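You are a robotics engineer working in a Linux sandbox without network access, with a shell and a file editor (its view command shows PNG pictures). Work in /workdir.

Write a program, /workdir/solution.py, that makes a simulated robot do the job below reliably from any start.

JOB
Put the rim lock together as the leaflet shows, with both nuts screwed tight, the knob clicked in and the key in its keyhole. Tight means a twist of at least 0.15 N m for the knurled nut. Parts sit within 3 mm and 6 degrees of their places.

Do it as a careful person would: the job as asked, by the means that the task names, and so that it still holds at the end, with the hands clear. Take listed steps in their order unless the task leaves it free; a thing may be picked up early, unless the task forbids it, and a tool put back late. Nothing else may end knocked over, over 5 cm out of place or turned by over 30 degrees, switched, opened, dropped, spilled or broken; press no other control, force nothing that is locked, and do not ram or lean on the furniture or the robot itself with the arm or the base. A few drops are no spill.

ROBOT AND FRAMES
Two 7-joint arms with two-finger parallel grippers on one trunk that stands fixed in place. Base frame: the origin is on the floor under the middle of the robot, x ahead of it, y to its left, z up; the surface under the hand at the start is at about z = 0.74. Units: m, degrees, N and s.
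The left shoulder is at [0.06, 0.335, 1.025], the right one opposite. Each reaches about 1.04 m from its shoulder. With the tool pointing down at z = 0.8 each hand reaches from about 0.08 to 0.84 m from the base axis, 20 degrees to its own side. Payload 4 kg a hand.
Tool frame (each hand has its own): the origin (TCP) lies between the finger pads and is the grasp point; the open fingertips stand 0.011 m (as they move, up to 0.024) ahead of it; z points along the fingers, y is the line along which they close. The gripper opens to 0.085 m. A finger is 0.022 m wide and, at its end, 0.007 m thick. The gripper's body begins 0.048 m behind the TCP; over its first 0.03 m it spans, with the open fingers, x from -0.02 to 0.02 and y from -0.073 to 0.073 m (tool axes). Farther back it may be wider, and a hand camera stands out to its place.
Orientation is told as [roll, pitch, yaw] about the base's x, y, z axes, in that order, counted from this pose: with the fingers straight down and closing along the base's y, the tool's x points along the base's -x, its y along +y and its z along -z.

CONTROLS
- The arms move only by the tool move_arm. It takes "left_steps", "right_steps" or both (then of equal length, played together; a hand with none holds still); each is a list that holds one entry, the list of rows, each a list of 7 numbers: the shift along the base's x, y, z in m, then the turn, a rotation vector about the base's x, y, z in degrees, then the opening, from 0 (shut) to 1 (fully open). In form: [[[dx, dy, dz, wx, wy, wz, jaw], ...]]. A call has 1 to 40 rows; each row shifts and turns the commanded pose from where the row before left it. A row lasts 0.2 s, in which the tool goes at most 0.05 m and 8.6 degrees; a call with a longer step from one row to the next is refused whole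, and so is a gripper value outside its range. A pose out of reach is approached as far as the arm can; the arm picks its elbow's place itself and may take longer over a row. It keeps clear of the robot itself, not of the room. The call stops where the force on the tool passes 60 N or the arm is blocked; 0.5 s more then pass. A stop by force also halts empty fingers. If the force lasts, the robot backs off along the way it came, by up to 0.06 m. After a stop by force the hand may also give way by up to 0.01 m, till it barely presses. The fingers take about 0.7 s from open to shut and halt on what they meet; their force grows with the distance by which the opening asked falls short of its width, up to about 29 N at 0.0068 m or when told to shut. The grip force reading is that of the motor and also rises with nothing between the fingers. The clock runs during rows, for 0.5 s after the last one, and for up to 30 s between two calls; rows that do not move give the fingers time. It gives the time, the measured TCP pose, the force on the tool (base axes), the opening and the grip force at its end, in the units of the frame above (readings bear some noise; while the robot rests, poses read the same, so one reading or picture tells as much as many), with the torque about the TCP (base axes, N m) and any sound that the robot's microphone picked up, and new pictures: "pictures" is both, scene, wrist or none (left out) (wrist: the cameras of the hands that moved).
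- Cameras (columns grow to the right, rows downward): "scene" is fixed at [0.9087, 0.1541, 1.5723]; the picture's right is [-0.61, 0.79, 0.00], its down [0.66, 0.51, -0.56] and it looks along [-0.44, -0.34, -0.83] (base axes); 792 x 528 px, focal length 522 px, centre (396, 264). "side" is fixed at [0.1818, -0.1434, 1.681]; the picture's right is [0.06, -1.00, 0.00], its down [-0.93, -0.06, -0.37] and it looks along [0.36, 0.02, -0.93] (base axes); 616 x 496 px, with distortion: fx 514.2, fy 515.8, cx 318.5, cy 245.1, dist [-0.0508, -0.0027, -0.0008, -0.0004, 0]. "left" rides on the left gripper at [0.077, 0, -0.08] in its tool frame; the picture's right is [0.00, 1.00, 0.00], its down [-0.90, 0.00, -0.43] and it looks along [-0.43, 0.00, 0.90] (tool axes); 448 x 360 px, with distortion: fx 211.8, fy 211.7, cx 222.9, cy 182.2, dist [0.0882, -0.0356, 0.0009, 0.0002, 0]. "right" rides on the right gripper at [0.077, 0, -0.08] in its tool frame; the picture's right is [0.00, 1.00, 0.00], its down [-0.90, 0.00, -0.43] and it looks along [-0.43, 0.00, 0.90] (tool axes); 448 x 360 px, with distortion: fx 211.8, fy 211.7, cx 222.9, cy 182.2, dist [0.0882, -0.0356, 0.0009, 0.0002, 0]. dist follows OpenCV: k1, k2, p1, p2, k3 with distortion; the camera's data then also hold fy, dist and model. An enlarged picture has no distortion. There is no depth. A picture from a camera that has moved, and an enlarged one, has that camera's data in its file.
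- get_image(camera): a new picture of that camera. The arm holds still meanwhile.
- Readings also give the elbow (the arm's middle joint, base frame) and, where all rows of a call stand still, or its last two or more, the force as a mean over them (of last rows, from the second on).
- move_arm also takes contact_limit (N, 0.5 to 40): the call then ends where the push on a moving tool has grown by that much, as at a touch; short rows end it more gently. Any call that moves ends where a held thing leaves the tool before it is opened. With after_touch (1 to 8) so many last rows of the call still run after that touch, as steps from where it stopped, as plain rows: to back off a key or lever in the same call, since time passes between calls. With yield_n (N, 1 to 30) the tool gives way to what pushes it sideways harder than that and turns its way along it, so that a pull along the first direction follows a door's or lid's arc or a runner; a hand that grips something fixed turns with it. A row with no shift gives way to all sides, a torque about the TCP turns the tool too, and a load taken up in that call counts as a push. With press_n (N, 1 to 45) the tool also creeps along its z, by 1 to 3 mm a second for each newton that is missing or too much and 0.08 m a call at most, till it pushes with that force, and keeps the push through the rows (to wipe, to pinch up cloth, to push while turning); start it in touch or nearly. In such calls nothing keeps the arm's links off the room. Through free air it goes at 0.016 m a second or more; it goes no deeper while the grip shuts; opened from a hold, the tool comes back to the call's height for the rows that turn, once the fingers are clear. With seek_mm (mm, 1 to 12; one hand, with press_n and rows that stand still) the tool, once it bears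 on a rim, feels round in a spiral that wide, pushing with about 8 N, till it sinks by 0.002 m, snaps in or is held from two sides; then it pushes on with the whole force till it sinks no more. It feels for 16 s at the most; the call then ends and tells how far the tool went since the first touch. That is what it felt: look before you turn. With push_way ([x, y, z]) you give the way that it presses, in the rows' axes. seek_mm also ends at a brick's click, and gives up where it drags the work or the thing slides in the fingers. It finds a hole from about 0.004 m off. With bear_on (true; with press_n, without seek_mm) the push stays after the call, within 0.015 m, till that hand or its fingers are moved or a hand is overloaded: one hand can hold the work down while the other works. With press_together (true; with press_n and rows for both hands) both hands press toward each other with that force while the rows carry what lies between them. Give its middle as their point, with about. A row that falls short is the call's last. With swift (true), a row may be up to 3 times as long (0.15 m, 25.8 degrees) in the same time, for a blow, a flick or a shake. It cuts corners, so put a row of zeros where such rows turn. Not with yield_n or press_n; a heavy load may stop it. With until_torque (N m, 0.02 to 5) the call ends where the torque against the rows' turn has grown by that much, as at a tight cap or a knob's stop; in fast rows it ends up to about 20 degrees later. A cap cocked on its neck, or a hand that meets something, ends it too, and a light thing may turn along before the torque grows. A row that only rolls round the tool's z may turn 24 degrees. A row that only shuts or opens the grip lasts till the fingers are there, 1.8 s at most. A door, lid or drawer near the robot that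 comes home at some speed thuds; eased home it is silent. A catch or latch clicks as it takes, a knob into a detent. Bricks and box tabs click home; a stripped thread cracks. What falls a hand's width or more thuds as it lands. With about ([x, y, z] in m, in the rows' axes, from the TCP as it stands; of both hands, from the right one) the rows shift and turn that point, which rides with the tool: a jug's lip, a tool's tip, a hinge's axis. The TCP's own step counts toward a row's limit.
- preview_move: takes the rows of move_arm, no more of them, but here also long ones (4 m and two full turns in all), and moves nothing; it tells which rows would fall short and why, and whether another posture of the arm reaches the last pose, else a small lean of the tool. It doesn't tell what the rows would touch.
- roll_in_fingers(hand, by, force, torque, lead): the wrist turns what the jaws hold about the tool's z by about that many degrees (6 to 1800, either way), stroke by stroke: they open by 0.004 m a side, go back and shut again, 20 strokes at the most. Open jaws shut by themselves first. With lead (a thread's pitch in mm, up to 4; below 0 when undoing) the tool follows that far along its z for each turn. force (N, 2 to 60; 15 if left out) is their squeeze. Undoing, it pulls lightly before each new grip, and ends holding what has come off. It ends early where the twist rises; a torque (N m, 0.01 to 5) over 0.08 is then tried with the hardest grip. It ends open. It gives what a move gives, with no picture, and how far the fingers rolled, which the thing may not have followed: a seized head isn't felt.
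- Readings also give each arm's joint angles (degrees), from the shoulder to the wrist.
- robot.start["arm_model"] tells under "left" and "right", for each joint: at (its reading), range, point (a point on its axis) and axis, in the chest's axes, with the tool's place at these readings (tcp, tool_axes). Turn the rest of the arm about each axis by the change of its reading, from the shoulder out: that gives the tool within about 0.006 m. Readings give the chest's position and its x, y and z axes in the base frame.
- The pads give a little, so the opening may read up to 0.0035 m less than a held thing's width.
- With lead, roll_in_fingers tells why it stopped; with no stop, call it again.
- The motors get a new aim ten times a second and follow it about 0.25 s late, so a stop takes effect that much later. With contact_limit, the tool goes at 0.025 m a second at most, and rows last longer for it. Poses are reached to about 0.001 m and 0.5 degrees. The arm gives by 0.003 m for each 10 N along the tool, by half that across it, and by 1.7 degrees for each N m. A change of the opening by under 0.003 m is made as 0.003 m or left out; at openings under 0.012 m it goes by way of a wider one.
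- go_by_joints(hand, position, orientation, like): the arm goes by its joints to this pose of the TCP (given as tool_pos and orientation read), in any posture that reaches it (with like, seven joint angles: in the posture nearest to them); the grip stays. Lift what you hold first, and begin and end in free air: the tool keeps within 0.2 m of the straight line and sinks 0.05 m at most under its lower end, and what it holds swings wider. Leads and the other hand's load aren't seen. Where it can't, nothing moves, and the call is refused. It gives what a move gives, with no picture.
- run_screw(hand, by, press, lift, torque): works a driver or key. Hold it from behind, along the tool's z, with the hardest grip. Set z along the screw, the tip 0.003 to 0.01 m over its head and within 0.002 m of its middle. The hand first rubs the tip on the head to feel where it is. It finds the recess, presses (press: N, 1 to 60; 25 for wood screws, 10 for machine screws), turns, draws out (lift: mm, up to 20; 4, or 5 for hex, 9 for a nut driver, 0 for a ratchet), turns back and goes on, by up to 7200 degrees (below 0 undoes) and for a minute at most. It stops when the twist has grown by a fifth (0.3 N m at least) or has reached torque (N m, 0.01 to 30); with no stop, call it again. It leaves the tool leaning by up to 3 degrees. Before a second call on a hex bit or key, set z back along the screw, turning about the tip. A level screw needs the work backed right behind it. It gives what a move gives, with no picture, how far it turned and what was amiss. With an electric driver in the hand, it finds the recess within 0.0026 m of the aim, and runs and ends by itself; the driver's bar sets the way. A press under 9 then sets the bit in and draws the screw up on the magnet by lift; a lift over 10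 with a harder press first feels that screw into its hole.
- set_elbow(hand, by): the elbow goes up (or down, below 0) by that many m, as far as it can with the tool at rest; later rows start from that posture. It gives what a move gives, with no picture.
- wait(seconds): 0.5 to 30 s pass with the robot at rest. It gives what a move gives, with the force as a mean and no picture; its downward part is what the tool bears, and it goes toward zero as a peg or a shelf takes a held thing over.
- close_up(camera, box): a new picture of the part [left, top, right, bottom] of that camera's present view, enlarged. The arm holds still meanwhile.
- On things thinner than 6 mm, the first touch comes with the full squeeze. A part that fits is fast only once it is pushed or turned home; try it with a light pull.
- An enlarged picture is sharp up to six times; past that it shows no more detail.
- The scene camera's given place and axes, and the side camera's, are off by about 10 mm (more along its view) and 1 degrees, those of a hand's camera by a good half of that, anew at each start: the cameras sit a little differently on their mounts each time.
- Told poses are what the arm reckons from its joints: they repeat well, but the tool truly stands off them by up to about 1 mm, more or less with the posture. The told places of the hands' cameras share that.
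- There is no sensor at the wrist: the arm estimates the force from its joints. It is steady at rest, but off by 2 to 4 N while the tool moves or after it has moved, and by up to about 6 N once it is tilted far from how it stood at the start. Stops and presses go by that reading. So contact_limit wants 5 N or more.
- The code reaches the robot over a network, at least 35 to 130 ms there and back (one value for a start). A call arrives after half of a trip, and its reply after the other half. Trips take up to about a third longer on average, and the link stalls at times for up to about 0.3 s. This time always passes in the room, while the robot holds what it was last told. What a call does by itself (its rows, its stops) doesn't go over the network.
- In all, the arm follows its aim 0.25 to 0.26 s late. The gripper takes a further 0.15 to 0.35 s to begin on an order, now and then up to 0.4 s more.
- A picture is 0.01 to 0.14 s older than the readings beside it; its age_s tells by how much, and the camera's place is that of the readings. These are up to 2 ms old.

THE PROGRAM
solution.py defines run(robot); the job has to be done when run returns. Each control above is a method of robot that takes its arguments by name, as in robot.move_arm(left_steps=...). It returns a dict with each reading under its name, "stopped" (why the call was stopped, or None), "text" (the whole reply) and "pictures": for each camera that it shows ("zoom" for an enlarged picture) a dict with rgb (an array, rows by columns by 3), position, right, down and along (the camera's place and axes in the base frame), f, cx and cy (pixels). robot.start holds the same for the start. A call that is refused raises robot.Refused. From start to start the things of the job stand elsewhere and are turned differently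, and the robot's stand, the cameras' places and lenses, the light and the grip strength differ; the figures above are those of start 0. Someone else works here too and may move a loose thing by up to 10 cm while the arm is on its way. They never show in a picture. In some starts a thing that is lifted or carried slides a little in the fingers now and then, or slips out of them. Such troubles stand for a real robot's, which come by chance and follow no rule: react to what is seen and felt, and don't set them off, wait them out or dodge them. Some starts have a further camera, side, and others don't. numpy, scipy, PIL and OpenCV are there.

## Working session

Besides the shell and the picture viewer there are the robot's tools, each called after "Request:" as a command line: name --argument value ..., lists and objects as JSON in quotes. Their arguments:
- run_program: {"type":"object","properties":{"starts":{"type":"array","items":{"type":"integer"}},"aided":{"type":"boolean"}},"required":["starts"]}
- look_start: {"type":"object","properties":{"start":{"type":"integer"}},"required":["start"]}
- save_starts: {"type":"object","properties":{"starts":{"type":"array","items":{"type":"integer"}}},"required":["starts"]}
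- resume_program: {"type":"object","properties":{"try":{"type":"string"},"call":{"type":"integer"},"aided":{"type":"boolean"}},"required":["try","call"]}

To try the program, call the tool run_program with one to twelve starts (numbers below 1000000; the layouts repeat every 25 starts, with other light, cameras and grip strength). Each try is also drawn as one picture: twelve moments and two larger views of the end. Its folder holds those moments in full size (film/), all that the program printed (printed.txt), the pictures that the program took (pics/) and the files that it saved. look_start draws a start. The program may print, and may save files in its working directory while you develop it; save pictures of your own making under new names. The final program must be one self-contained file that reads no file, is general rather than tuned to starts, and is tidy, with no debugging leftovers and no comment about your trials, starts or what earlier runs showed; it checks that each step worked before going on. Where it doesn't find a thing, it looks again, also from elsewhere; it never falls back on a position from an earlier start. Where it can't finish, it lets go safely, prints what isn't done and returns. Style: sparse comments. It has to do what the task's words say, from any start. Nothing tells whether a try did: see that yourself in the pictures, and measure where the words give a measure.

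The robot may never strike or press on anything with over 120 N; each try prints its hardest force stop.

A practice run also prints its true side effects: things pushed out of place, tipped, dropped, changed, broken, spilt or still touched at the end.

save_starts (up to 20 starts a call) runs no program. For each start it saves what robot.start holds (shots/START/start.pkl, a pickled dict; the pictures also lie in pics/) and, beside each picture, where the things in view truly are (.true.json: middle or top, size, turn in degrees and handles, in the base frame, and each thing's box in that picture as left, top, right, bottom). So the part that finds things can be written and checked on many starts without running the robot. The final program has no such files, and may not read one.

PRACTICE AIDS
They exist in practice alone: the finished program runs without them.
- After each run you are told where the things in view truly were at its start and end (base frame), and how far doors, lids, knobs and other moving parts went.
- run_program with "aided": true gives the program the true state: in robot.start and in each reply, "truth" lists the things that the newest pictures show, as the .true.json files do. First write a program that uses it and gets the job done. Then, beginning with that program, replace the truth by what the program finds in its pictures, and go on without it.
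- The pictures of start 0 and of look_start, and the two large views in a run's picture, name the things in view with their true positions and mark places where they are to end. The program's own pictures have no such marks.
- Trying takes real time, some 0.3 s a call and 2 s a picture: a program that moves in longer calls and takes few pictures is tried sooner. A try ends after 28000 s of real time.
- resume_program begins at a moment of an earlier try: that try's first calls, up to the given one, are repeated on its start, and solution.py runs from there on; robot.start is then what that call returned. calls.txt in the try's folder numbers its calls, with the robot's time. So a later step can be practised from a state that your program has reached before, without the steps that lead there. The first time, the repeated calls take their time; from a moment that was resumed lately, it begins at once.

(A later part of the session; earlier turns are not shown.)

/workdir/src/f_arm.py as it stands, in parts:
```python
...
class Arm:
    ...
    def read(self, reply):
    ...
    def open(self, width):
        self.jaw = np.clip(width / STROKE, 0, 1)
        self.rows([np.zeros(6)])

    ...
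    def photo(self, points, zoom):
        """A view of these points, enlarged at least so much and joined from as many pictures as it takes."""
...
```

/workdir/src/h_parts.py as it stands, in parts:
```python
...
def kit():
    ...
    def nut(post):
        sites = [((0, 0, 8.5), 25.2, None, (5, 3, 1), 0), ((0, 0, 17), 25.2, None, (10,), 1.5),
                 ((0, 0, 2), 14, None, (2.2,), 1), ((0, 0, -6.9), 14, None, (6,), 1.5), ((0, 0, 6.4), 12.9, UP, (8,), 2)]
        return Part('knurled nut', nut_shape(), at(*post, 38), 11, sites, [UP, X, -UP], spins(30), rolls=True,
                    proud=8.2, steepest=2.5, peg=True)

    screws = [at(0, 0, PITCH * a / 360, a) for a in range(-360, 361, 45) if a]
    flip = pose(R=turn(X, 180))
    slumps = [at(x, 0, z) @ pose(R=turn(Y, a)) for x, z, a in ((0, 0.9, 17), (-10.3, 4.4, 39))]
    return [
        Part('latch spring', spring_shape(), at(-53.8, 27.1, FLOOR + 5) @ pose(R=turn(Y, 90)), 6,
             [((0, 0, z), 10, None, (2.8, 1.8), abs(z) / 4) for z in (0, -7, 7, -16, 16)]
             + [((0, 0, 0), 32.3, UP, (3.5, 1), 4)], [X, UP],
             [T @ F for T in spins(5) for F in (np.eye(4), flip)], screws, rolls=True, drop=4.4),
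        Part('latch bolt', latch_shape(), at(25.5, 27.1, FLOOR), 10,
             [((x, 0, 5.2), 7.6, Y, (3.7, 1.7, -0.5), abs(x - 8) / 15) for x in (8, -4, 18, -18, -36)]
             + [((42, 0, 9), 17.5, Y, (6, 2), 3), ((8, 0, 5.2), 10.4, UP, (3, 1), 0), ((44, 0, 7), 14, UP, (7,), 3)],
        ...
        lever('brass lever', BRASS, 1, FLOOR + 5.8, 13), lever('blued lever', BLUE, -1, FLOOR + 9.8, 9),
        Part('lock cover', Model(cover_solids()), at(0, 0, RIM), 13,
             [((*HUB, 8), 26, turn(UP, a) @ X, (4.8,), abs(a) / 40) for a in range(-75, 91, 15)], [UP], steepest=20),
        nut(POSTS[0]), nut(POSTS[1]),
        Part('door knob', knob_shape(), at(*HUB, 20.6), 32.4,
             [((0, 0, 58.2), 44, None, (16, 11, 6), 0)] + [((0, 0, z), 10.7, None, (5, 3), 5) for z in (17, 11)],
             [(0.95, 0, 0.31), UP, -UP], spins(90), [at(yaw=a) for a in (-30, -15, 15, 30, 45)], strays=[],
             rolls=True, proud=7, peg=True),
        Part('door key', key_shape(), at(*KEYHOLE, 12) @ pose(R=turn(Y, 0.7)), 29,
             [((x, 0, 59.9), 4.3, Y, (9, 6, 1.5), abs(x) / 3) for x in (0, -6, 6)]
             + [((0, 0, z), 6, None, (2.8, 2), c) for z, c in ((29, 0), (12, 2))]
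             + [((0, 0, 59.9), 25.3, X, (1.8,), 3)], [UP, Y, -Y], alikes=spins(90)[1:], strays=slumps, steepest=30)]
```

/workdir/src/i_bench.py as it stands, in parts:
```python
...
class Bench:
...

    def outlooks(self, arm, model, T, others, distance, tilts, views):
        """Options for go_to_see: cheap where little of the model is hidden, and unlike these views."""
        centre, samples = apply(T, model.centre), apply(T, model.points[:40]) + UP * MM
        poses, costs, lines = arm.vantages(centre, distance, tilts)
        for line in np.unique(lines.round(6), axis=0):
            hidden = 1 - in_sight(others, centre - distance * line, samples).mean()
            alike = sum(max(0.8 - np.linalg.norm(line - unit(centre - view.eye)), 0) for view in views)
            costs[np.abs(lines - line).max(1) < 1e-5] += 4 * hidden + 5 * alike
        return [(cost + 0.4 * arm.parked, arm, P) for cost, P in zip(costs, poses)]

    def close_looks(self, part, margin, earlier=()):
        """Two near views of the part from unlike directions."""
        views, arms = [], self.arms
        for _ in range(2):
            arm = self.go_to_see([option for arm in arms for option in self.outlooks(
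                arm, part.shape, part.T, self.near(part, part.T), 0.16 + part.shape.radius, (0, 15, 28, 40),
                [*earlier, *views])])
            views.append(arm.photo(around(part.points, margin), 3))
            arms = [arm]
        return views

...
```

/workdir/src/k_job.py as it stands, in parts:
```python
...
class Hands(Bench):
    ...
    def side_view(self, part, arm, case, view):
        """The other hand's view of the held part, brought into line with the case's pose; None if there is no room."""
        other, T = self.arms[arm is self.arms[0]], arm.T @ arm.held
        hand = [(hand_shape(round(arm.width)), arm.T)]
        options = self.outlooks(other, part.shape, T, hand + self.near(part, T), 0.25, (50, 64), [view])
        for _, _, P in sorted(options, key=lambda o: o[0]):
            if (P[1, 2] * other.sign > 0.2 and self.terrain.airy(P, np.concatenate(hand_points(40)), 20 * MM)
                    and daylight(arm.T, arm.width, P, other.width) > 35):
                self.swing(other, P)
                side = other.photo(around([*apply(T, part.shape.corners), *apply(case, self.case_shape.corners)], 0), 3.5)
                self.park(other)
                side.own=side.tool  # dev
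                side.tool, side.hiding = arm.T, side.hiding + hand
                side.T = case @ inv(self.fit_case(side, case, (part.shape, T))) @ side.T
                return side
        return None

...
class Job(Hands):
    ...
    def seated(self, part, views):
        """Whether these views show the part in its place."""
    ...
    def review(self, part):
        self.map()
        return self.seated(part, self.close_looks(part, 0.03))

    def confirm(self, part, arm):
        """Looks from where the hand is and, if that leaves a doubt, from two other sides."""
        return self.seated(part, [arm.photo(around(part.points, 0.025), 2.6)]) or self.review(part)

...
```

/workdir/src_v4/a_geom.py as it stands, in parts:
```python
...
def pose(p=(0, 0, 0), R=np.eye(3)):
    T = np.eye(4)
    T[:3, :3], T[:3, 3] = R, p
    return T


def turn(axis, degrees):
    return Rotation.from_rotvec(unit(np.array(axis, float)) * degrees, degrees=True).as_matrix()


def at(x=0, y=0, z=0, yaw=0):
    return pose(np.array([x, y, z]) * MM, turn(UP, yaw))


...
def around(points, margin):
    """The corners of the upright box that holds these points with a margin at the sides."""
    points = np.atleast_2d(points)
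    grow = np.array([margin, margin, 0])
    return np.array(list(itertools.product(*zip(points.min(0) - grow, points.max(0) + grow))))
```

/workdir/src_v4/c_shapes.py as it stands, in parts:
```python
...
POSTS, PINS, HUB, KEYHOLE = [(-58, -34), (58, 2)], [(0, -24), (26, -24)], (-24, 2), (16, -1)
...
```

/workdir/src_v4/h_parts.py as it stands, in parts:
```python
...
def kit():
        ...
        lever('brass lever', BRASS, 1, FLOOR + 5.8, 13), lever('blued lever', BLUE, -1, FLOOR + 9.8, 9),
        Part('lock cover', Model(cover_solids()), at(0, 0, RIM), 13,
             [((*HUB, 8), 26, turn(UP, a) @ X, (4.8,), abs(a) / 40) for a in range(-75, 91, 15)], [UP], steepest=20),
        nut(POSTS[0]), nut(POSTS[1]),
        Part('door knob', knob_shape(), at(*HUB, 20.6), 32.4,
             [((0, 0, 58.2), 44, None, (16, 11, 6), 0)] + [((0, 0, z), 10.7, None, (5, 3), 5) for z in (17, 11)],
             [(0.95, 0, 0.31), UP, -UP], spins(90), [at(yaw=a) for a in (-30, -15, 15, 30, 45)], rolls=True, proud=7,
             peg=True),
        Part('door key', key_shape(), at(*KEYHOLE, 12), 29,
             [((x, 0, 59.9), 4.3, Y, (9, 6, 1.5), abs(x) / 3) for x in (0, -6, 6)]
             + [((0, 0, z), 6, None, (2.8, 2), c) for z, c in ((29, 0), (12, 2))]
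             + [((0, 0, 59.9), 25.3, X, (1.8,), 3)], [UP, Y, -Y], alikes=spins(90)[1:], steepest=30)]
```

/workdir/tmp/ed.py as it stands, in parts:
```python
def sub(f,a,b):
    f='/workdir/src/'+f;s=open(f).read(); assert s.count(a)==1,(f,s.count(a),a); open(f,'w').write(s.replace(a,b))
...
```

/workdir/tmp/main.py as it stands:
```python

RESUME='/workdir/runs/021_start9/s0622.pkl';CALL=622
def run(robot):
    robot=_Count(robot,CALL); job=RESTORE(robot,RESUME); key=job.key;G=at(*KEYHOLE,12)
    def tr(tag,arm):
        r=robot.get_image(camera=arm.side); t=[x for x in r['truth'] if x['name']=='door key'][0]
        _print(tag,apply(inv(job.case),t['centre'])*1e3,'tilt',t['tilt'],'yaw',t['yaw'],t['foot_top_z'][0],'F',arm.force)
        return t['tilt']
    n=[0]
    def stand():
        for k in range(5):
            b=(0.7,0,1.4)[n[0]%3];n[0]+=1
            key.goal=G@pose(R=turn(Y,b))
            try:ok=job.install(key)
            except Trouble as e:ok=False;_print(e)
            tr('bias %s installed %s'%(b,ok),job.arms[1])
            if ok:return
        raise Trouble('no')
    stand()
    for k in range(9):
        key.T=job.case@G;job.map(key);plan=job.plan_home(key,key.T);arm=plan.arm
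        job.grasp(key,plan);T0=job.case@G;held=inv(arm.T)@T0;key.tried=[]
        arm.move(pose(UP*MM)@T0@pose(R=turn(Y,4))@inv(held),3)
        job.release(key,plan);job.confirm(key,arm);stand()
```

View /workdir/tmp/a.png

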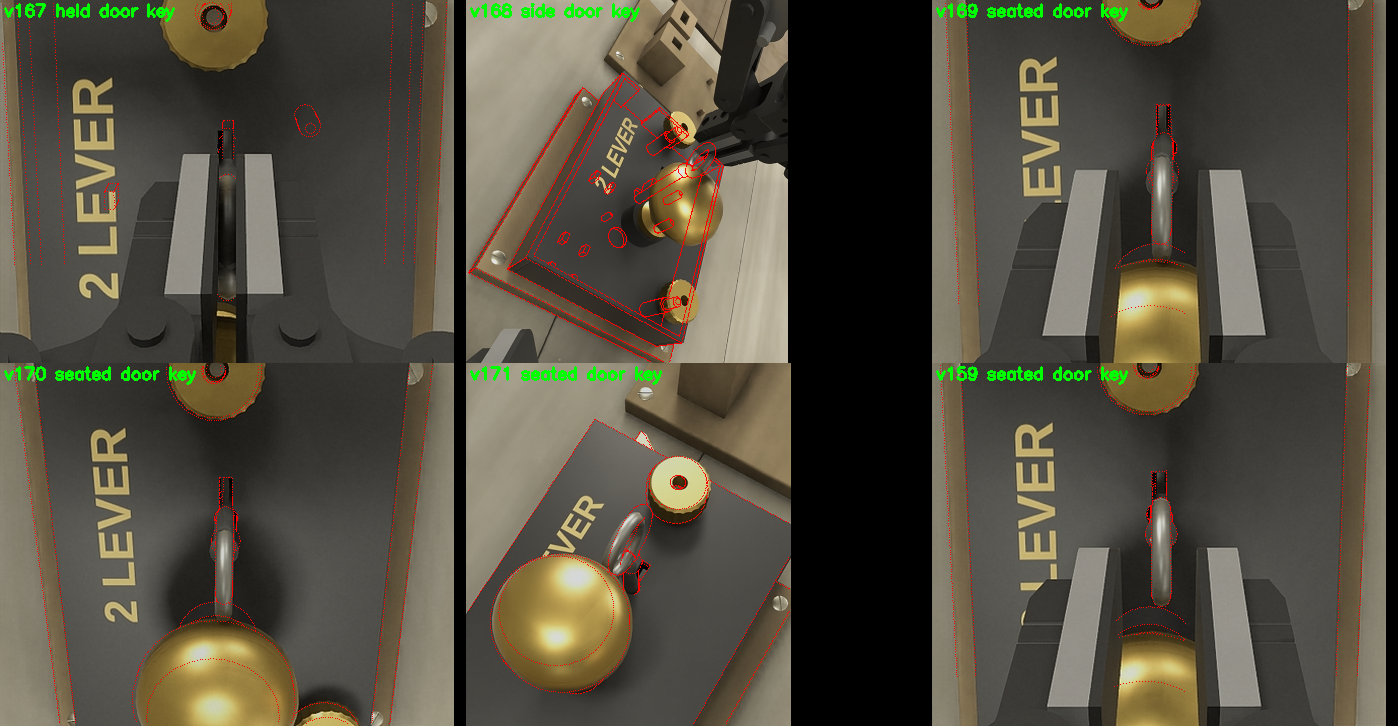

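```bash
cd /workdir; cat runs/02[01]_start*/log.txt | awk '/ misfit /{n=$3" "$4; l=$0} / seated [0-9]/{if($3<0.56)print $3,l}' | cut -c1-90 | grep -v "door key" | sort -n | head -30
python3 - <<'E'
exec(open('tmp/ed.py').read())
sub('i_bench.py','''    def outlooks(self, arm, model, T, others, distance, tilts, views):
        """Options for go_to_see: cheap where little of the model is hidden, and unlike these views."""''','''    def outlooks(self, arm, model, T, others, distance, tilts, views, along):
        """Options for go_to_see: cheap if they show much of the model, are unlike these views, and look along."""''')
sub('i_bench.py',"+= 4 * hidden + 5 * alike","+= 4 * hidden + 5 * alike - 5 * abs(line @ along)")
sub('i_bench.py',"[*earlier, *views])])","[*earlier, *views], part.T[:3, 1] * (part is self.key))])")
sub('k_job.py',"0.25, (50, 64), [view])","0.25, (50, 64), [view],\n                                arm.T[:3, 1])")
sub('k_job.py','''        return self.seated(part, [arm.photo(around(part.points, 0.025), 2.6)]) or self.review(part)''','''        return part is not self.key and self.seated(part, [arm.photo(around(part.points, 0.025), 2.6)]) or self.review(part)''')
sub('h_parts.py',"((0, 0.9, 17), (-10.3, 4.4, 39))","((0, 0.9, 17), (-10.3, 4.4, 39), (3.3, 2.8, -9))")
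sub('h_parts.py',"at(*KEYHOLE, 12) @ pose(R=turn(Y, 0.7)), 29,","at(*KEYHOLE, 12), 29,")
E
sed -i 's/b=(0.7,0,1.4)\[n\[0\]%3\]/b=(0,0.4,-0.4)[n[0]%3]/' tmp/main.py; ./build devhook.py tmp/main.py
```

```text
0.41  126  misfit latch spring [-0.66 -0.56  0.74] 0.4
0.5   61  misfit latch spring [-0.51 -0.29  0.52] 0.6
0.51  106  misfit latch spring [-0.39 -0.29  0.03] 0.7
0.52  172  misfit latch spring [-1.4  -0.29  0.61] 0.3
0.53   66  misfit latch spring [ 0.24 -0.7   0.28] 0.4
0.54   72  misfit latch spring [-0.33 -0.23  0.54] 0.9
0.54   77  misfit latch spring [ 0.59 -0.75  0.72] 0.7
0.54   83  misfit door knob [-0.29  0.21  0.78] 1.2
0.55   67  misfit latch spring [-1.05 -0.67  1.02] 0.5
2188 solution.py
```

```bash
cd /workdir && wc -l src/*.py && cat build && cat devhook.py && cat tmp/main.py
```

```text
    85 src/a_geom.py
   141 src/b_mesh.py
   160 src/c_shapes.py
   213 src/d_fit.py
   118 src/e_find.py
   188 src/f_arm.py
    56 src/g_terrain.py
   137 src/h_parts.py
   317 src/i_bench.py
   161 src/j_plan.py
   519 src/k_job.py
  2095 total
#!/bin/bash
# ./build [extra dev files]: joins src into solution.py
cd /workdir; cat src/[a-y]_*.py "$@" > solution.py; python3 -m py_compile solution.py && wc -l solution.py
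import pickle as _pk, time as _time
np.set_printoptions(precision=2,suppress=True,linewidth=220)
_N=[0]
_LF=open('log.txt','w');_TR=[None];_print=print
def LOG(*a):_print('%4.0f'%_time.process_time(),*a,flush=True,file=_LF)
def print(*a):
    LOG('!!',*a)
    if not str(a[0]).startswith('Trying'):_print(*a)
def TRUTH(name,c):
    L=[t for t in (_TR[0] or []) if t['name']==name]
    if L:return min(L,key=lambda t:np.linalg.norm(np.array(t['centre'])-c))
def DUMP(tag,view,bench=None,**extra):
    _N[0]+=1
    if bench is not None:extra.update(case=bench.case,poses=[p.T for p in bench.parts])
    _pk.dump(dict(tag=tag,png=cv2.imencode('.png',view.rgb)[1],f=view.f,c=view.c,tool=view.tool,camera=inv(view.tool)@view.T,width=view.width,truth=_TR[0],**extra),open('v%03d.pkl'%_N[0],'wb'))
    if tag!='survey':
        kind,name=tag.split(' ',1);e=''
        if 'held' in extra:
            T=view.tool@extra['held'][1];P=_K[extra['held'][0]];c=apply(T,P.shape.centre);t=TRUTH(name,c)
            if t:e='ERR tool %s tilt %.0f/%d yaw %.0f/%d'%((c-t['centre'])@view.tool[:3,:3]*1e3,lean(T),t['tilt'],heading(T),t['yaw'])
        elif bench is not None:
            P=next((p for p in bench.parts if p.name==name and not p.placed and p.T is not None),None);t=P and TRUTH(name,P.centre)
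            if t:e='ERR %s tilt %.0f/%d yaw %.0f/%d'%((P.centre-t['centre'])*1e3,lean(P.T),t['tilt'],heading(P.T),t['yaw'])
        LOG('      [v%03d %s]'%(_N[0],tag),e)
_K=kit()
import os as _os
class _Count:
    def __init__(s,r,n=0):s._r=r;s.n=n;s.start=r.start;s.Refused=r.Refused
    def __getattr__(s,k):
        f=getattr(s._r,k)
        def g(**kw):
            s.n+=1;r=f(**kw)
            t=r.get('text','')
            if r.get('pictures'):_TR[0]=r.get('truth')
            for l in t.split('\n'):
                if 'sound' in l.lower() or 'heard' in l.lower():LOG('   SOUND',s.n,l[:200])
            return r
        return g
def SAVE(job,tag):
    r=job.arms[0].robot
    LOG('== SAVE',tag,'call',r.n,'clock',job.arms[0].reply.get('clock'),job.arms[1].reply.get('clock'))
    st={k:v for k,v in r.start.items() if k!='pictures'};st['pictures']={k:dict(v,rgb=np.zeros(v['rgb'].shape,'u1')) for k,v in r.start['pictures'].items() if k in('left','right')}
    _pk.dump(dict(start=st,case=job.case,fix=[T for _,T in job.fixtures],blinds=[T for _,T in job.blinds],parts=[(p.T,p.placed) for p in job.parts],arms=[(a.camera,a.T,a.aim,a.jaw,a.width) for a in job.arms]),open('s%04d.pkl'%r.n,'wb'))
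def RESTORE(robot,f):
    d=_pk.load(open(f,'rb'));robot.start=d['start'];job=Job(robot);job.case=d['case']
    job.fixtures=list(zip([job.case_shape,lever_board_shape(),key_board_shape()],d['fix']))
    job.blinds=[(leaflet_room(),T) for T in d['blinds'][:-1]]+[(surroundings(),job.case)]
    for p,(T,pl) in zip(job.parts,d['parts']):p.T,p.placed=T,pl
    job.key.holder=d['fix'][2]@at(25.7, 26, 7.6) @ pose(R=turn(Y, 4))
    for a,x in zip(job.arms,d['arms']):a.camera,a.T,a.aim,a.jaw,a.width=x
    job.map();return job

DROPS=globals().get('DROPS',{})
_carry=Job.carry;_done=set()
def _sab(self,part,plan,target):
    i=self.parts.index(part);arm=plan.arm
    r=np.random.default_rng([i,int(abs(arm.robot.start['left_tool_pos'][0])*1e4),DROPS.get('seed',0)])
    if i not in _done and r.random()<DROPS.get(i,DROPS.get('all',0)):
        _done.add(i);B=pose(UP*.05)@target@inv(arm.held);f=r.uniform(.05,1)
        T=arm.tool(arm.joints(arm.aim)*(1-f)+f*arm.joints(B))
        T2=T@pose(R=turn([r.normal()*.3,1,0],r.uniform(-1,1)*DROPS.get('tilt',20)))
        T=T2 if np.isfinite(arm.strain(T2)) else T
        load=apply(arm.held,part.shape.points[:600]);pts=np.concatenate([*hand_points(40),load])
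        while not(self.terrain.airy(T,pts,12*MM) and apply(T,pts)[:,2].min()>BENCH+LOWEST):T=arm.raised(T,.004)
        self.travel(arm,T,load);LOG('SABOTAGE',part.name,round(f,2),apply(inv(self.case)@arm.T@arm.held,part.shape.centre)*1e3)
        arm.open(arm.width+10);arm.shift(UP*.02);arm.open(0);self.check_hold(part,plan)
    _done.add(i)
    return _carry(self,part,plan,target)
Job.carry=_sab

RESUME='/workdir/runs/021_start9/s0622.pkl';CALL=622
def run(robot):
    robot=_Count(robot,CALL); job=RESTORE(robot,RESUME); key=job.key;G=at(*KEYHOLE,12)
    def tr(tag,arm):
        r=robot.get_image(camera=arm.side); t=[x for x in r['truth'] if x['name']=='door key'][0]
        _print(tag,apply(inv(job.case),t['centre'])*1e3,'tilt',t['tilt'],'yaw',t['yaw'],t['foot_top_z'][0],'F',arm.force)
        return t['tilt']
    n=[0]
    def stand():
        for k in range(5):
            b=(0,0.4,-0.4)[n[0]%3];n[0]+=1
            key.goal=G@pose(R=turn(Y,b))
            try:ok=job.install(key)
            except Trouble as e:ok=False;_print(e)
            tr('bias %s installed %s'%(b,ok),job.arms[1])
            if ok:return
        raise Trouble('no')
    stand()
    for k in range(9):
        key.T=job.case@G;job.map(key);plan=job.plan_home(key,key.T);arm=plan.arm
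        job.grasp(key,plan);T0=job.case@G;held=inv(arm.T)@T0;key.tried=[]
        arm.move(pose(UP*MM)@T0@pose(R=turn(Y,4))@inv(held),3)
        job.release(key,plan);job.confirm(key,arm);stand()
```

```bash
cd /workdir && cat src/k_job.py
```

```text
# Moving parts.

# How far a held part may be off: if held firmly, if it has slid a little, and if it has slid far.
SLIDES = (0.6, 0.3, 0.4, 0.6, 1.5, 0.8), (0.7, 0.5, 2.5, 3, 6, 4), (1.5, 1, 6, 8, 16, 8)


def least_slid(fits):
    return likeliest((T, score - 0.04 * k) for k, (T, score) in enumerate(fits))


class Hands(Bench):
    def goals(self, part):
        return np.array([self.case @ pose(UP * part.drop) @ part.goal @ twin for twin in part.twins])

    def plan_home(self, part, T):
        return plan_move(self.arms, self.terrain, part, T, self.goals(part), True)

    def free_spots(self, part):
        """Places on the bare bench with room all round, the handiest first."""
        grid = np.array([self.spot(u, v) for u in range(-220, 241, 20) for v in range(-210, 121, 20)])
        radii = np.arange(0.01, part.shape.radius + 0.045, 0.01)
        rings = np.array([ring(circle(0, 0, r, 32), 0) for r in radii])
        clear = (self.terrain.height(grid[:, None, None] + rings) < BENCH + MM).all(2).cumprod(1).sum(1)
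        edge = np.maximum(-apply(inv(self.case), grid)[:, 1] - 0.1, 0)
        cost = (len(radii) - clear + 12 * np.abs(grid[:, 0] - 0.48) + 3 * np.linalg.norm(grid - part.centre, axis=1)
                + 20 * edge)
        spots = []
        for k in np.argsort(cost):
            if 0.01 * clear[k] >= part.shape.radius - 0.015 and all(np.linalg.norm(grid[k] - s) > 0.09 for s in spots):
                spots.append(grid[k] * [1, 1, 0] + UP * BENCH)
        return spots[:3]

    def stops(self, part, spot, rest):
        return np.array([pose(spot, turn(UP, a)) @ part.lying(rest) for a in range(0, 360, 30)])

    def plan_aside(self, part):
        """The moves that take the part to a place from which it goes easily to its goal; the key goes straight there."""
        for spot in self.free_spots(part):
            if part is self.key:
                plans = plan_hand_over(self.arms, self.terrain, part, self.goals(part), spot)
            else:
                stops = self.stops(part, spot, part.rests[0])
                stops = stops[[cost_of(self.plan_home(part, T)) < 7 for T in stops]]
                plans = (plan_move(self.arms, self.terrain, part, part.T, stops, False),)
                if len(stops) and cost_of(*plans) > 8:
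                    plans = min(plans, plan_hand_over(self.arms, self.terrain, part, stops, spot),
                                key=lambda p: cost_of(*p))
            if plans[0]:
                return plans
        return (None,)

    def plan_clear(self, part):
        """A move to a free place by any hold, however the part comes to lie."""
        lows = [rest for rest in part.rests if np.ptp(part.shape.corners @ rest) < 0.07]
        rests = sorted(lows, key=lambda rest: -rest @ part.T[2, :3])[:2]
        plans = (plan_move(self.arms, self.terrain, part, part.T, self.stops(part, spot + UP * 7 * MM, rest), False, True)
                 for spot in self.free_spots(part)[:2] for rest in rests)
        return next(filter(None, plans), None)

    def drag(self, part):
        """Draws the part a little way from what hems it in."""
        self.map(part)
        plan = plan_drag(self.arms, self.terrain, part)
        if plan is None:
            raise Trouble(f'there is no way to grip the {part.name}')
        arm, T, stroke = plan
        LOG('DRAG',part.name,arm.side,round(180-lean(T)),stroke@self.case[:3,:3]*1e3,apply(inv(self.case),part.centre)*1e3)  # dev
        self.map()
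        self.travel(arm, pose(UP * HOVER) @ T)
        arm.open(0)
        arm.shift(UP * (0.012 - HOVER))
        if arm.feel(-UP * 0.016, 2):
            arm.press(5, by=stroke)
            part.T = pose(stroke * 0.7) @ part.T
        arm.shift(UP * HOVER, 8)
        part.balks, part.tried = 0, []

    def grasp(self, part, plan):
        self.map()
        self.travel(plan.arm, part.T @ plan.approach @ pose(-UP * HOVER))
        self.shut_on(part, plan, self.near(part, part.T), (1.3, 1.3, 0.3, 0.5, 0.5, 1.5))

    def shut_on(self, part, plan, others, spread):
        """Has a last look at the part, and shuts the fingers on it."""
        arm = plan.arm
        arm.open(plan.opening)
        view = arm.photo(around(part.points, 6 * MM), 3)
        T, score = fit(part.shape, part.T, [view], spread, others)
        off = np.linalg.norm(apply(T, part.shape.centre) - part.centre)
        LOG(' hover',round(score,2),(apply(T,part.shape.centre)-part.centre)*1e3,round(angle(inv(part.T)@T),1))  # dev
        part.T = T
        DUMP('hover '+part.name,view,self)  # dev
        part.tried.append(plan.grip)
        if score < 0.36 or off > 2.7 * spread[0] * MM:
            raise Trouble(f'the {part.name} is not where it was')
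        part.balks += 1
        tool = T @ plan.approach
        along = tool[:3, 2]
        arm.move(pose(-along * 0.03) @ tool)
        if arm.feel(along * 0.0303):
            short = along @ (tool - arm.T)[:3, 3]
            LOG('   short',short*1e3)  # dev
            if short > 2 * MM:
                arm.shift(-along * (HOVER - short))
                raise Trouble(f'the fingers met something on the way to the {part.name}')
            arm.shift(-along * 0.8 * MM)
        arm.open(0)
        arm.held = inv(arm.T) @ tool @ inv(plan.grip)
        arm.held[1, 3] = inv(plan.grip)[1, 3]
        part.T = arm.T @ arm.held
        LOG(' closed',round(arm.width,1),plan.width,untwist(inv(tool)@arm.T)*np.repeat([1e3,57.3],3))  # dev
        self.map(part)
        if not 0.5 * plan.width - 1.8 < arm.width < max(plan.width + 3, plan.opening - 7):
            self.let_go(arm, plan.opening)
            raise Trouble(f'the {part.name} was not gripped')

    def lift(self, part, plan):
        for height, step in (0.012, 4), (0.02, 5):
            stopped = plan.arm.shift(UP * height, step, contact_limit=14)
            self.check_hold(part, plan)
            if stopped:
                plan.arm.feel(UP * (part.T @ plan.grip - plan.arm.T)[2, 3])
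                self.let_go(plan.arm, plan.opening)
                raise Trouble(f'the {part.name} does not come free')
        part.balks = 0

    def let_go(self, arm, opening):
        arm.held = None
        arm.open(opening)
        arm.shift(-arm.aim[:3, 2] * 0.015, 5)
        arm.move(arm.raised(arm.aim, HOVER - 0.015))

    def release(self, part, plan):
        """Opens no wider than there is room for."""
        part.T = plan.arm.T @ plan.arm.held
        roomy = (w for w in plan.width + np.array([9, 5]) if self.terrain.crowding(plan.arm.T, w) < 2)
        self.let_go(plan.arm, next(roomy, plan.width + 3))

    def check_hold(self, part, plan):
        if plan.arm.width < 0.5 * plan.width - 1.8:
            T, plan.arm.held = plan.arm.T @ plan.arm.held, None
            part.T = pose(-UP * max(self.terrain.fall(apply(T, part.shape.points[:800])), 0)) @ T
            raise Trouble(f'the {part.name} slipped out of the fingers')

    def fit_case(self, view, case, *extra):
        """Where the case is by this one view; the arm's reckoning is not quite the same in any two postures."""
        model = self.closed_shape if self.cover.placed else self.case_shape
        others = [(p.shape, case @ inv(self.case) @ p.T) for p in self.parts if p.placed and p is not self.cover]
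        seen, score = fit(model, case, [view], (1, 1, 0.5, 0.12, 0.12, 0.3), [*others, *extra], most=500)
        LOG(' case',round(score,2),untwist(inv(case)@seen)*np.repeat([1e3,57.3],3))  # dev
        return seen if score > 0.35 else case

    def side_view(self, part, arm, case, view):
        """The other hand's view of the held part, brought into line with the case's pose; None if there is no room."""
        other, T = self.arms[arm is self.arms[0]], arm.T @ arm.held
        hand = [(hand_shape(round(arm.width)), arm.T)]
        options = self.outlooks(other, part.shape, T, hand + self.near(part, T), 0.25, (50, 64), [view],
                                arm.T[:3, 1])
        for _, _, P in sorted(options, key=lambda o: o[0]):
            if (P[1, 2] * other.sign > 0.2 and self.terrain.airy(P, np.concatenate(hand_points(40)), 20 * MM)
                    and daylight(arm.T, arm.width, P, other.width) > 35):
                self.swing(other, P)
                side = other.photo(around([*apply(T, part.shape.corners), *apply(case, self.case_shape.corners)], 0), 3.5)
                self.park(other)
                side.own=side.tool  # dev
                side.tool, side.hiding = arm.T, side.hiding + hand
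                side.T = case @ inv(self.fit_case(side, case, (part.shape, T))) @ side.T
                return side
        return None

    def measure(self, part, plan, case=None, doubt=False):
        """Finds how the part sits in the hand and, if one is given, corrects the case's pose by the same picture."""
        arm, model = plan.arm, part.shape
        wanted = around(apply(arm.T @ arm.held, model.points[:800]), 8 * MM)
        if case is not None:
            wanted = np.r_[wanted, np.clip(around(apply(plan.target, model.centre), 0.045),
                                           *around(apply(case, self.case_shape.corners), 0)[[0, -1]])]
        view = arm.photo(wanted, 2.6)
        self.check_hold(part, plan)
        down = unit(-arm.T[2, :3] * [1, 0, 1])
        pads = pose(UP * (tip(arm.width) - 4) * MM, np.c_[np.cross(Y, down), Y, down])
        fits = [fit(model, arm.held, [view], spread, pads=pads, rounds=4, most=400) for spread in SLIDES]
        found, score = least_slid(fits)
        doubt |= score < 0.42 or any(apart(model, T, arm.held) > 2.5 * MM and s > fits[0][1] - 0.02 for T, s in fits)
        for T,s in fits:LOG('   slid',round(s,2),(apply(T,model.centre)-apply(arm.held,model.centre))*1e3,untwist(T@inv(arm.held))[3:]*57.3,round(apart(model,T,arm.held)*1e3,1))  # dev
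        if case is not None:
            case = self.fit_case(view, case, (model, arm.T @ found))
            DUMP('held '+part.name,view,local=case,held=(self.parts.index(part),found),prior=arm.held)  # dev
            side = doubt and self.side_view(part, arm, case, view)
            if side:
                others = self.near(part, arm.T @ found)
                fits = [fit(model, T, [view, side], spread, others, pads, rounds=4, most=400)
                        for T, spread in zip([arm.held, fits[1][0], fits[2][0]], SLIDES)]
                found, score = least_slid(fits)
                for T,s in fits:LOG('   slid2',round(s,2),(apply(T,model.centre)-apply(arm.held,model.centre))*1e3,untwist(T@inv(arm.held))[3:]*57.3,round(apart(model,T,arm.held)*1e3,1))  # dev
                side.tool=side.own;DUMP('side '+part.name,side,local=case,held=(self.parts.index(part),inv(side.tool)@arm.T@found),holder=(arm.T,arm.width),sideT=side.T)  # dev
        else:DUMP('held '+part.name,view,held=(self.parts.index(part),found),prior=arm.held)  # dev
        LOG(' held',round(score,2),'doubt'*bool(doubt),(apply(found,model.centre)-apply(arm.held,model.centre))*1e3,untwist(found@inv(arm.held))[3:]*57.3)  # dev
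        if score > 0.33:
            arm.held = found
        elif case is not None:
            raise Trouble(f'the {part.name} is not seen in the hand')
        return case

    def carry(self, part, plan, target):
        """Brings the part to just above target, clear of everything; returns that height."""
        load = apply(plan.arm.held, part.shape.points[:600])
        points = np.concatenate([*hand_points(round(plan.width)), load])
        tool = target @ inv(plan.arm.held)
        height = next((h for h in np.arange(0.015, 0.2, 0.002)
                       if self.terrain.airy(pose(UP * h) @ tool, points, 7 * MM)), 0.2)
        for _ in range(3):
            stopped = self.travel(plan.arm, pose(UP * height) @ tool, load)
            self.check_hold(part, plan)
            if not stopped:
                return height
        raise Trouble(f'the {part.name} could not be carried')

    def hand_over(self, part, first, second):
        giver, taker = first.arm, second.arm
        self.carry(part, first, first.target)
        self.measure(part, first)
        part.T = giver.T @ giver.held
        self.swing(taker, part.T @ second.grip @ pose(-UP * APART))
        taker.move(part.T @ second.grip @ pose(-UP * HOVER))
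        try:
            self.shut_on(part, second, [(hand_shape(round(giver.width)), giver.T)], (2, 2, 2, 3, 3, 3))
        except Trouble:
            taker.shift(taker.aim[:3, 2] * (HOVER - APART))
            raise
        giver.held, part.balks = None, 0
        giver.open(first.width + 8)
        giver.shift(-giver.aim[:3, 2] * 0.02, 4)
        giver.shift(giver.aim[:3, 2] * (0.02 - APART))

    def set_down(self, part, plan, target):
        arm = plan.arm
        height = self.carry(part, plan, target)
        self.measure(part, plan)
        tool = target @ inv(arm.held)
        if np.isinf(arm.strain(tool)):
            tool = pose(-UP * height) @ arm.aim
        for x, y in (0, 0), (0.9, 0), (-0.9, 0), (0, 0.9), (0, -0.9):
            arm.move(pose(UP * height) @ tool @ at(x, y), 5)
            arm.feel(-UP * (height + 9 * MM), 2)
            self.check_hold(part, plan)
            if arm.T[2, 3] < tool[2, 3] + 8 * MM:
                break
        self.release(part, plan)

    def line_up(self, part, plan, case, seat, above, doubt):
        """Has a look, and puts the held part so far above seat; returns the case's pose and the tool's at the seat."""
        arm = plan.arm
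        case = self.measure(part, plan, case, doubt)
        tool = case @ seat @ inv(arm.held)
        over = pose(UP * above) @ tool
        if np.isinf(arm.strain(over)) or angle(plan.grip @ arm.held) > (4 if part in self.nuts else 14):
            raise Trouble(f'the {part.name} has turned in the fingers')
        arm.move(over, 3)
        if part not in self.nuts:
            arm.trim(over, apply(arm.held, X * part.snug))
        return case, tool

    def insert(self, part, plan):
        """Lowers the part into its place and keeps hold of it."""
        arm, case, middle = plan.arm, self.case, pose(part.goal[:3, 3])
        seat = pose(X * part.lead_in) @ inv(case) @ plan.target
        height = self.carry(part, plan, case @ seat)
        tweaks = (0, 0, 0), (0, 0, 0), (0.6, 0.7, 8), (-0.6, -0.7, -8), (0.6, -0.7, 16), (-0.6, 0.7, -16)
        for attempt, (x, y, yaw) in enumerate(tweaks):
            tweaked = middle @ at(x, y, 0, yaw * (part is self.knob)) @ inv(middle) @ seat
            if 'OFFSET' in globals():tweaked=at(*OFFSET.get(part.name,()))@tweaked  # dev
            case, tool = self.line_up(part, plan, case, tweaked, height, attempt == 1 or part is self.key)
            if not arm.feel(UP * (part.entry - height), 2):
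                case, tool = self.line_up(part, plan, case, tweaked, part.entry, False)
                if self.lower(part, plan, tool) < part.proud:
                    if part.lead_in:
                        arm.shift(UP * 1.2 * MM - case[:3, 0] * part.lead_in, 1)
                    return
            arm.shift(UP * (tool[2, 3] + height - arm.aim[2, 3]), 3)
        raise Trouble(f'the {part.name} does not go in')

    def lower(self, part, plan, tool):
        """Goes down till the part bears on something, and feels for a peg's hole; returns how far it falls short."""
        arm, past = plan.arm, (not part.drop) * 2 * MM
        for may_seek in part.peg, False:
            touched = arm.feel(UP * (tool[2, 3] - past - arm.aim[2, 3]), 2)
            self.check_hold(part, plan)
            short = arm.T[2, 3] - tool[2, 3]
            LOG(' down',bool(touched),'short %.2f'%(short*1e3),'miss',(apply(arm.T,arm.held[:3,3])-apply(tool,arm.held[:3,3]))[:2]*1e3,'F',arm.force)  # dev
            if not (may_seek and touched and short > (1.2 * MM if part is self.follower else part.proud - 0.6 * MM)):
                break
            arm.press(8, seek_mm=2.5)
        return short


# The job.

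class Job(Hands):
    def misfit(self, part):
        """How far the part is from its goal: across and in height (mm), and in turn (degrees)."""
        T = inv(self.case) @ part.T
        shift = (apply(T, part.shape.centre) - apply(part.goal, part.shape.centre)) / MM
        if part is self.spring:
            shift[0] /= 2
        skew = angle(inv(part.goal) @ T)
        if part.rolls:
            cosine = T[:3, 2] @ part.goal[:3, 2]
            skew = np.degrees(np.arccos(min(1, abs(cosine) if part is self.spring else cosine)))
        LOG(' misfit',part.name,shift,round(skew,1))  # dev
        return np.hypot(*shift[:2]), shift[2], skew

    def seated(self, part, views):
        """Whether these views show the part in its place."""
        guess = min((self.case @ part.goal @ twin for twin in part.twins), key=lambda T: angle(inv(T) @ part.T))
        part.placed, others = False, self.near(part, guess)
        for view in views:
            view.T = self.case @ inv(self.fit_case(view, self.case, (part.shape, guess))) @ view.T
        guesses = [guess, part.T] + [guess @ A for A in part.strays]
        part.T, score = likeliest(fit(part.shape, T, views, (1.2, 1.2, 0.6 * len(views), 1.5, 1.5, 2), others, play=0.15)
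                                  for T in guesses)
        for v in views:DUMP('seated '+part.name,v,self)  # dev
        across, height, skew = self.misfit(part)
        LOG(' seated',round(score,2))  # dev
        good = score > 0.36 and across < 2 and abs(height) < 1.8 and skew < 5
        if good:
            part.T = guess
        return good

    def review(self, part):
        self.map()
        return self.seated(part, self.close_looks(part, 0.03))

    def confirm(self, part, arm):
        """Looks from where the hand is and, if that leaves a doubt, from two other sides."""
        return part is not self.key and self.seated(part, [arm.photo(around(part.points, 0.025), 2.6)]) or self.review(part)

    def tighten(self, part, plan):
        """Screws the nut down; true if its twist rose with the nut on the cover."""
        arm = plan.arm
        for _ in range(5):
            stopped = arm.roll(1800, TIGHT)
            height = (arm.T @ arm.held - self.case @ part.goal)[2, 3]
            LOG('   height',height*1e3)  # dev
            if stopped or height < -4 * MM:
                break
        self.release(part, plan)
        return 'torque asked' in stopped

    def click(self, part):
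        """Presses the knob home with shut fingers; true once it has been heard to snap in."""
        self.map()
        top = apply(part.T, UP * part.shape.hi[2])
        poses = np.array([pose(top, turn(UP, yaw) @ turn(Y, tilt) @ DOWNWARD) @ pose(-UP * (tip(0) + 25) * MM)
                          for yaw in range(0, 360, 30) for tilt in (0, -8, 8)])
        costs = [arm.strain(poses) + 8 * awkwardness(poses) + arm.parked for arm in self.arms]
        arm = self.go_to_see([(cost, arm, T) for arm, row in zip(self.arms, costs) for cost, T in zip(row, poses)
                              if np.isfinite(cost)], gap=0)
        arm.open(0)
        if arm.feel(arm.aim[:3, 2] * 0.032, 2):
            for force in 28, 38:
                arm.press(force)
                if self.snapped():
                    break
        arm.move(arm.raised(arm.aim, HOVER), 5)
        return arm

    def stand_up(self, part):
        """Rights the key where it has keeled over in its keyhole."""
        self.map(part)
        plan = self.plan_home(part, part.T)
        if plan is None:
            raise Trouble(f'there is no way to grip the {part.name}')
        LOG('STAND UP',plan.arm.side,round(plan.cost,1),'tilts',round(180-lean(part.T@plan.approach)),round(180-lean(plan.target@plan.grip)))  # dev
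        self.grasp(part, plan)
        raised = part.T @ at(z=3)
        step = untwist(inv(raised) @ self.case @ at(z=5) @ part.goal)
        try:
            for share in np.linspace(0, 1, 6):
                plan.arm.move(raised @ twist(step * share) @ inv(plan.arm.held), 4, contact_limit=20)
            _, tool = self.line_up(part, plan, self.case, part.goal, 5 * MM, True)
            self.lower(part, plan, tool)
        finally:
            if plan.arm.held is not None:
                self.release(part, plan)
        return plan.arm

    def snapped(self):
        return any(sound in arm.heard for arm in self.arms for sound in ('snap', 'click'))

    def in_the_way(self, other, part):
        """Whether a loose part lies in the case, or under any of this one's place."""
        u, v, _ = apply(inv(self.case), other.centre) / MM
        room = np.concatenate([apply(self.case @ pose(X * x) @ part.goal, part.shape.points) for x in (0, part.lead_in)])
        return (abs(u) < 73 and abs(v) < 50) or Terrain([(other.shape, other.T)], 0).gap(room, 5) < 2 * MM

    def transfer(self, part, plans, final=False):
        """Takes the part to the last plan's target; if that fails with the part in hand, it is put down safely."""
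        for q in plans:LOG('PLAN' if final else 'PASS' if plans[1:] else 'ASIDE',part.name,q.arm.side,round(q.cost,1),'open',q.width,round(q.opening,1),'tilts',round(180-lean(part.T@q.approach)),round(180-lean(q.target@q.grip)),'skew',round(angle(inv(q.grip)@q.approach)),'tip',apply(q.grip,UP*tip(q.width)*MM)*1e3,'to',apply(inv(self.case)@q.target,part.shape.centre)*1e3,q.target[2,:3])  # dev
        plan = plans[0]
        self.grasp(part, plan)
        refuge = part.T
        try:
            self.lift(part, plan)
            if len(plans) > 1:
                self.hand_over(part, *plans)
                plan = plans[1]
                refuge = part.holder if part is self.key else plan.target
            if final:
                self.insert(part, plan)
            else:
                self.set_down(part, plan, plan.target)
        except Trouble:
            if plan.arm.held is not None:
                self.set_down(part, plan, refuge)
            raise

    def clear_away(self, part):
        self.map(part)
        plan = part.balks < 2 and self.plan_clear(part)
        if plan:
            self.transfer(part, [plan])
        else:
            self.drag(part)

    def plan_or_prepare(self, part):
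        """The plans that take the part to its goal; or None, after a move that should make that possible."""
        for other in self.loose(part):
            if self.in_the_way(other, part):
                self.locate(other)
                return self.clear_away(other)
        self.map(part)
        if part.balks < 2:
            plan = self.plan_home(part, part.T)
            aside = self.plan_aside(part) if cost_of(plan) > 7 else (None,)
            if cost_of(*aside) + 2 < cost_of(plan):
                return aside if part is self.key else self.transfer(part, aside)
            if plan:
                return (plan,)
        if not self.plan_clear(part):
            for other in sorted(self.loose(part), key=lambda p: np.linalg.norm(p.centre - part.centre))[:2]:
                self.map(part, other)
                if self.plan_clear(part):
                    self.locate(other)
                    return self.clear_away(other)
        return self.clear_away(part)

    def install(self, part):
        """One try at one step of the leaflet; true if the step is done."""
        self.locate(part)
        across, height, skew = self.misfit(part)
        started = across < 3 and skew < 7 and height < (9 if part in self.nuts else 4.5)
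        if started and part not in self.nuts and part is not self.knob and self.review(part):
            return True
        if part is self.knob and started:
            arm = self.click(part)
            return self.confirm(part, arm) and (self.snapped() or part.attempts > 3)
        if self.in_keyhole(part, part.T):
            return self.confirm(part, self.stand_up(part))
        plans = self.plan_or_prepare(part)
        if plans is None:
            return False
        plan = plans[-1]
        if part is self.knob:
            for arm in self.arms:
                arm.heard = ''
        if started and part in self.nuts:
            self.grasp(part, plan)
        else:
            self.transfer(part, plans, final=True)
        if part in self.nuts:
            tight = self.tighten(part, plan)
            return self.confirm(part, plan.arm) and tight
        self.release(part, plan)
        if part is self.knob:
            arm = self.click(part)
            return self.confirm(part, arm) and self.snapped()
        return self.confirm(part, plan.arm)

    def assemble(self):
        while part := next((p for p in self.parts if not p.placed), None):
            SAVE(self,part.name)  # dev
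            part.attempts += 1
            if part.attempts > 14:
                raise Trouble(f'the {part.name} could not be put in its place')
            try:
                part.placed = self.install(part)
                if part.placed:
                    for earlier in self.looked_over_after(part):
                        earlier.placed = self.review(earlier)
            except Trouble as trouble:
                print(f'Trying again: {trouble}.')

    def looked_over_after(self, part):
        """The parts that lie loose in the case and may have been shifted by then."""
        return {'latch bolt': [self.spring], 'blued lever': self.parts[:3]}.get(part.name, [])

    def stand_clear(self):
        for arm in self.arms:
            if arm.held is not None:
                arm.feel(-UP * 0.15, 2)
                self.let_go(arm, arm.width + 10)
        self.map() if self.fixtures else None
        for arm in self.arms:
            self.park(arm)


def run(robot):
    robot=_Count(robot,globals().get('CALL',0))  # dev
    job = Job(robot)
    try:
        if 'RESUME' in globals():job=RESTORE(robot,RESUME);job.get_bearings=lambda:0  # dev
        job.get_bearings()
        job.assemble()
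    except (Trouble, robot.Refused) as trouble:
        print(f'Giving up: {trouble}.')
    job.stand_clear()
    undone = [part.name for part in job.parts if not part.placed]
    print('Not in place: ' + ', '.join(undone) + '.' if undone else 'The lock is assembled.')
```

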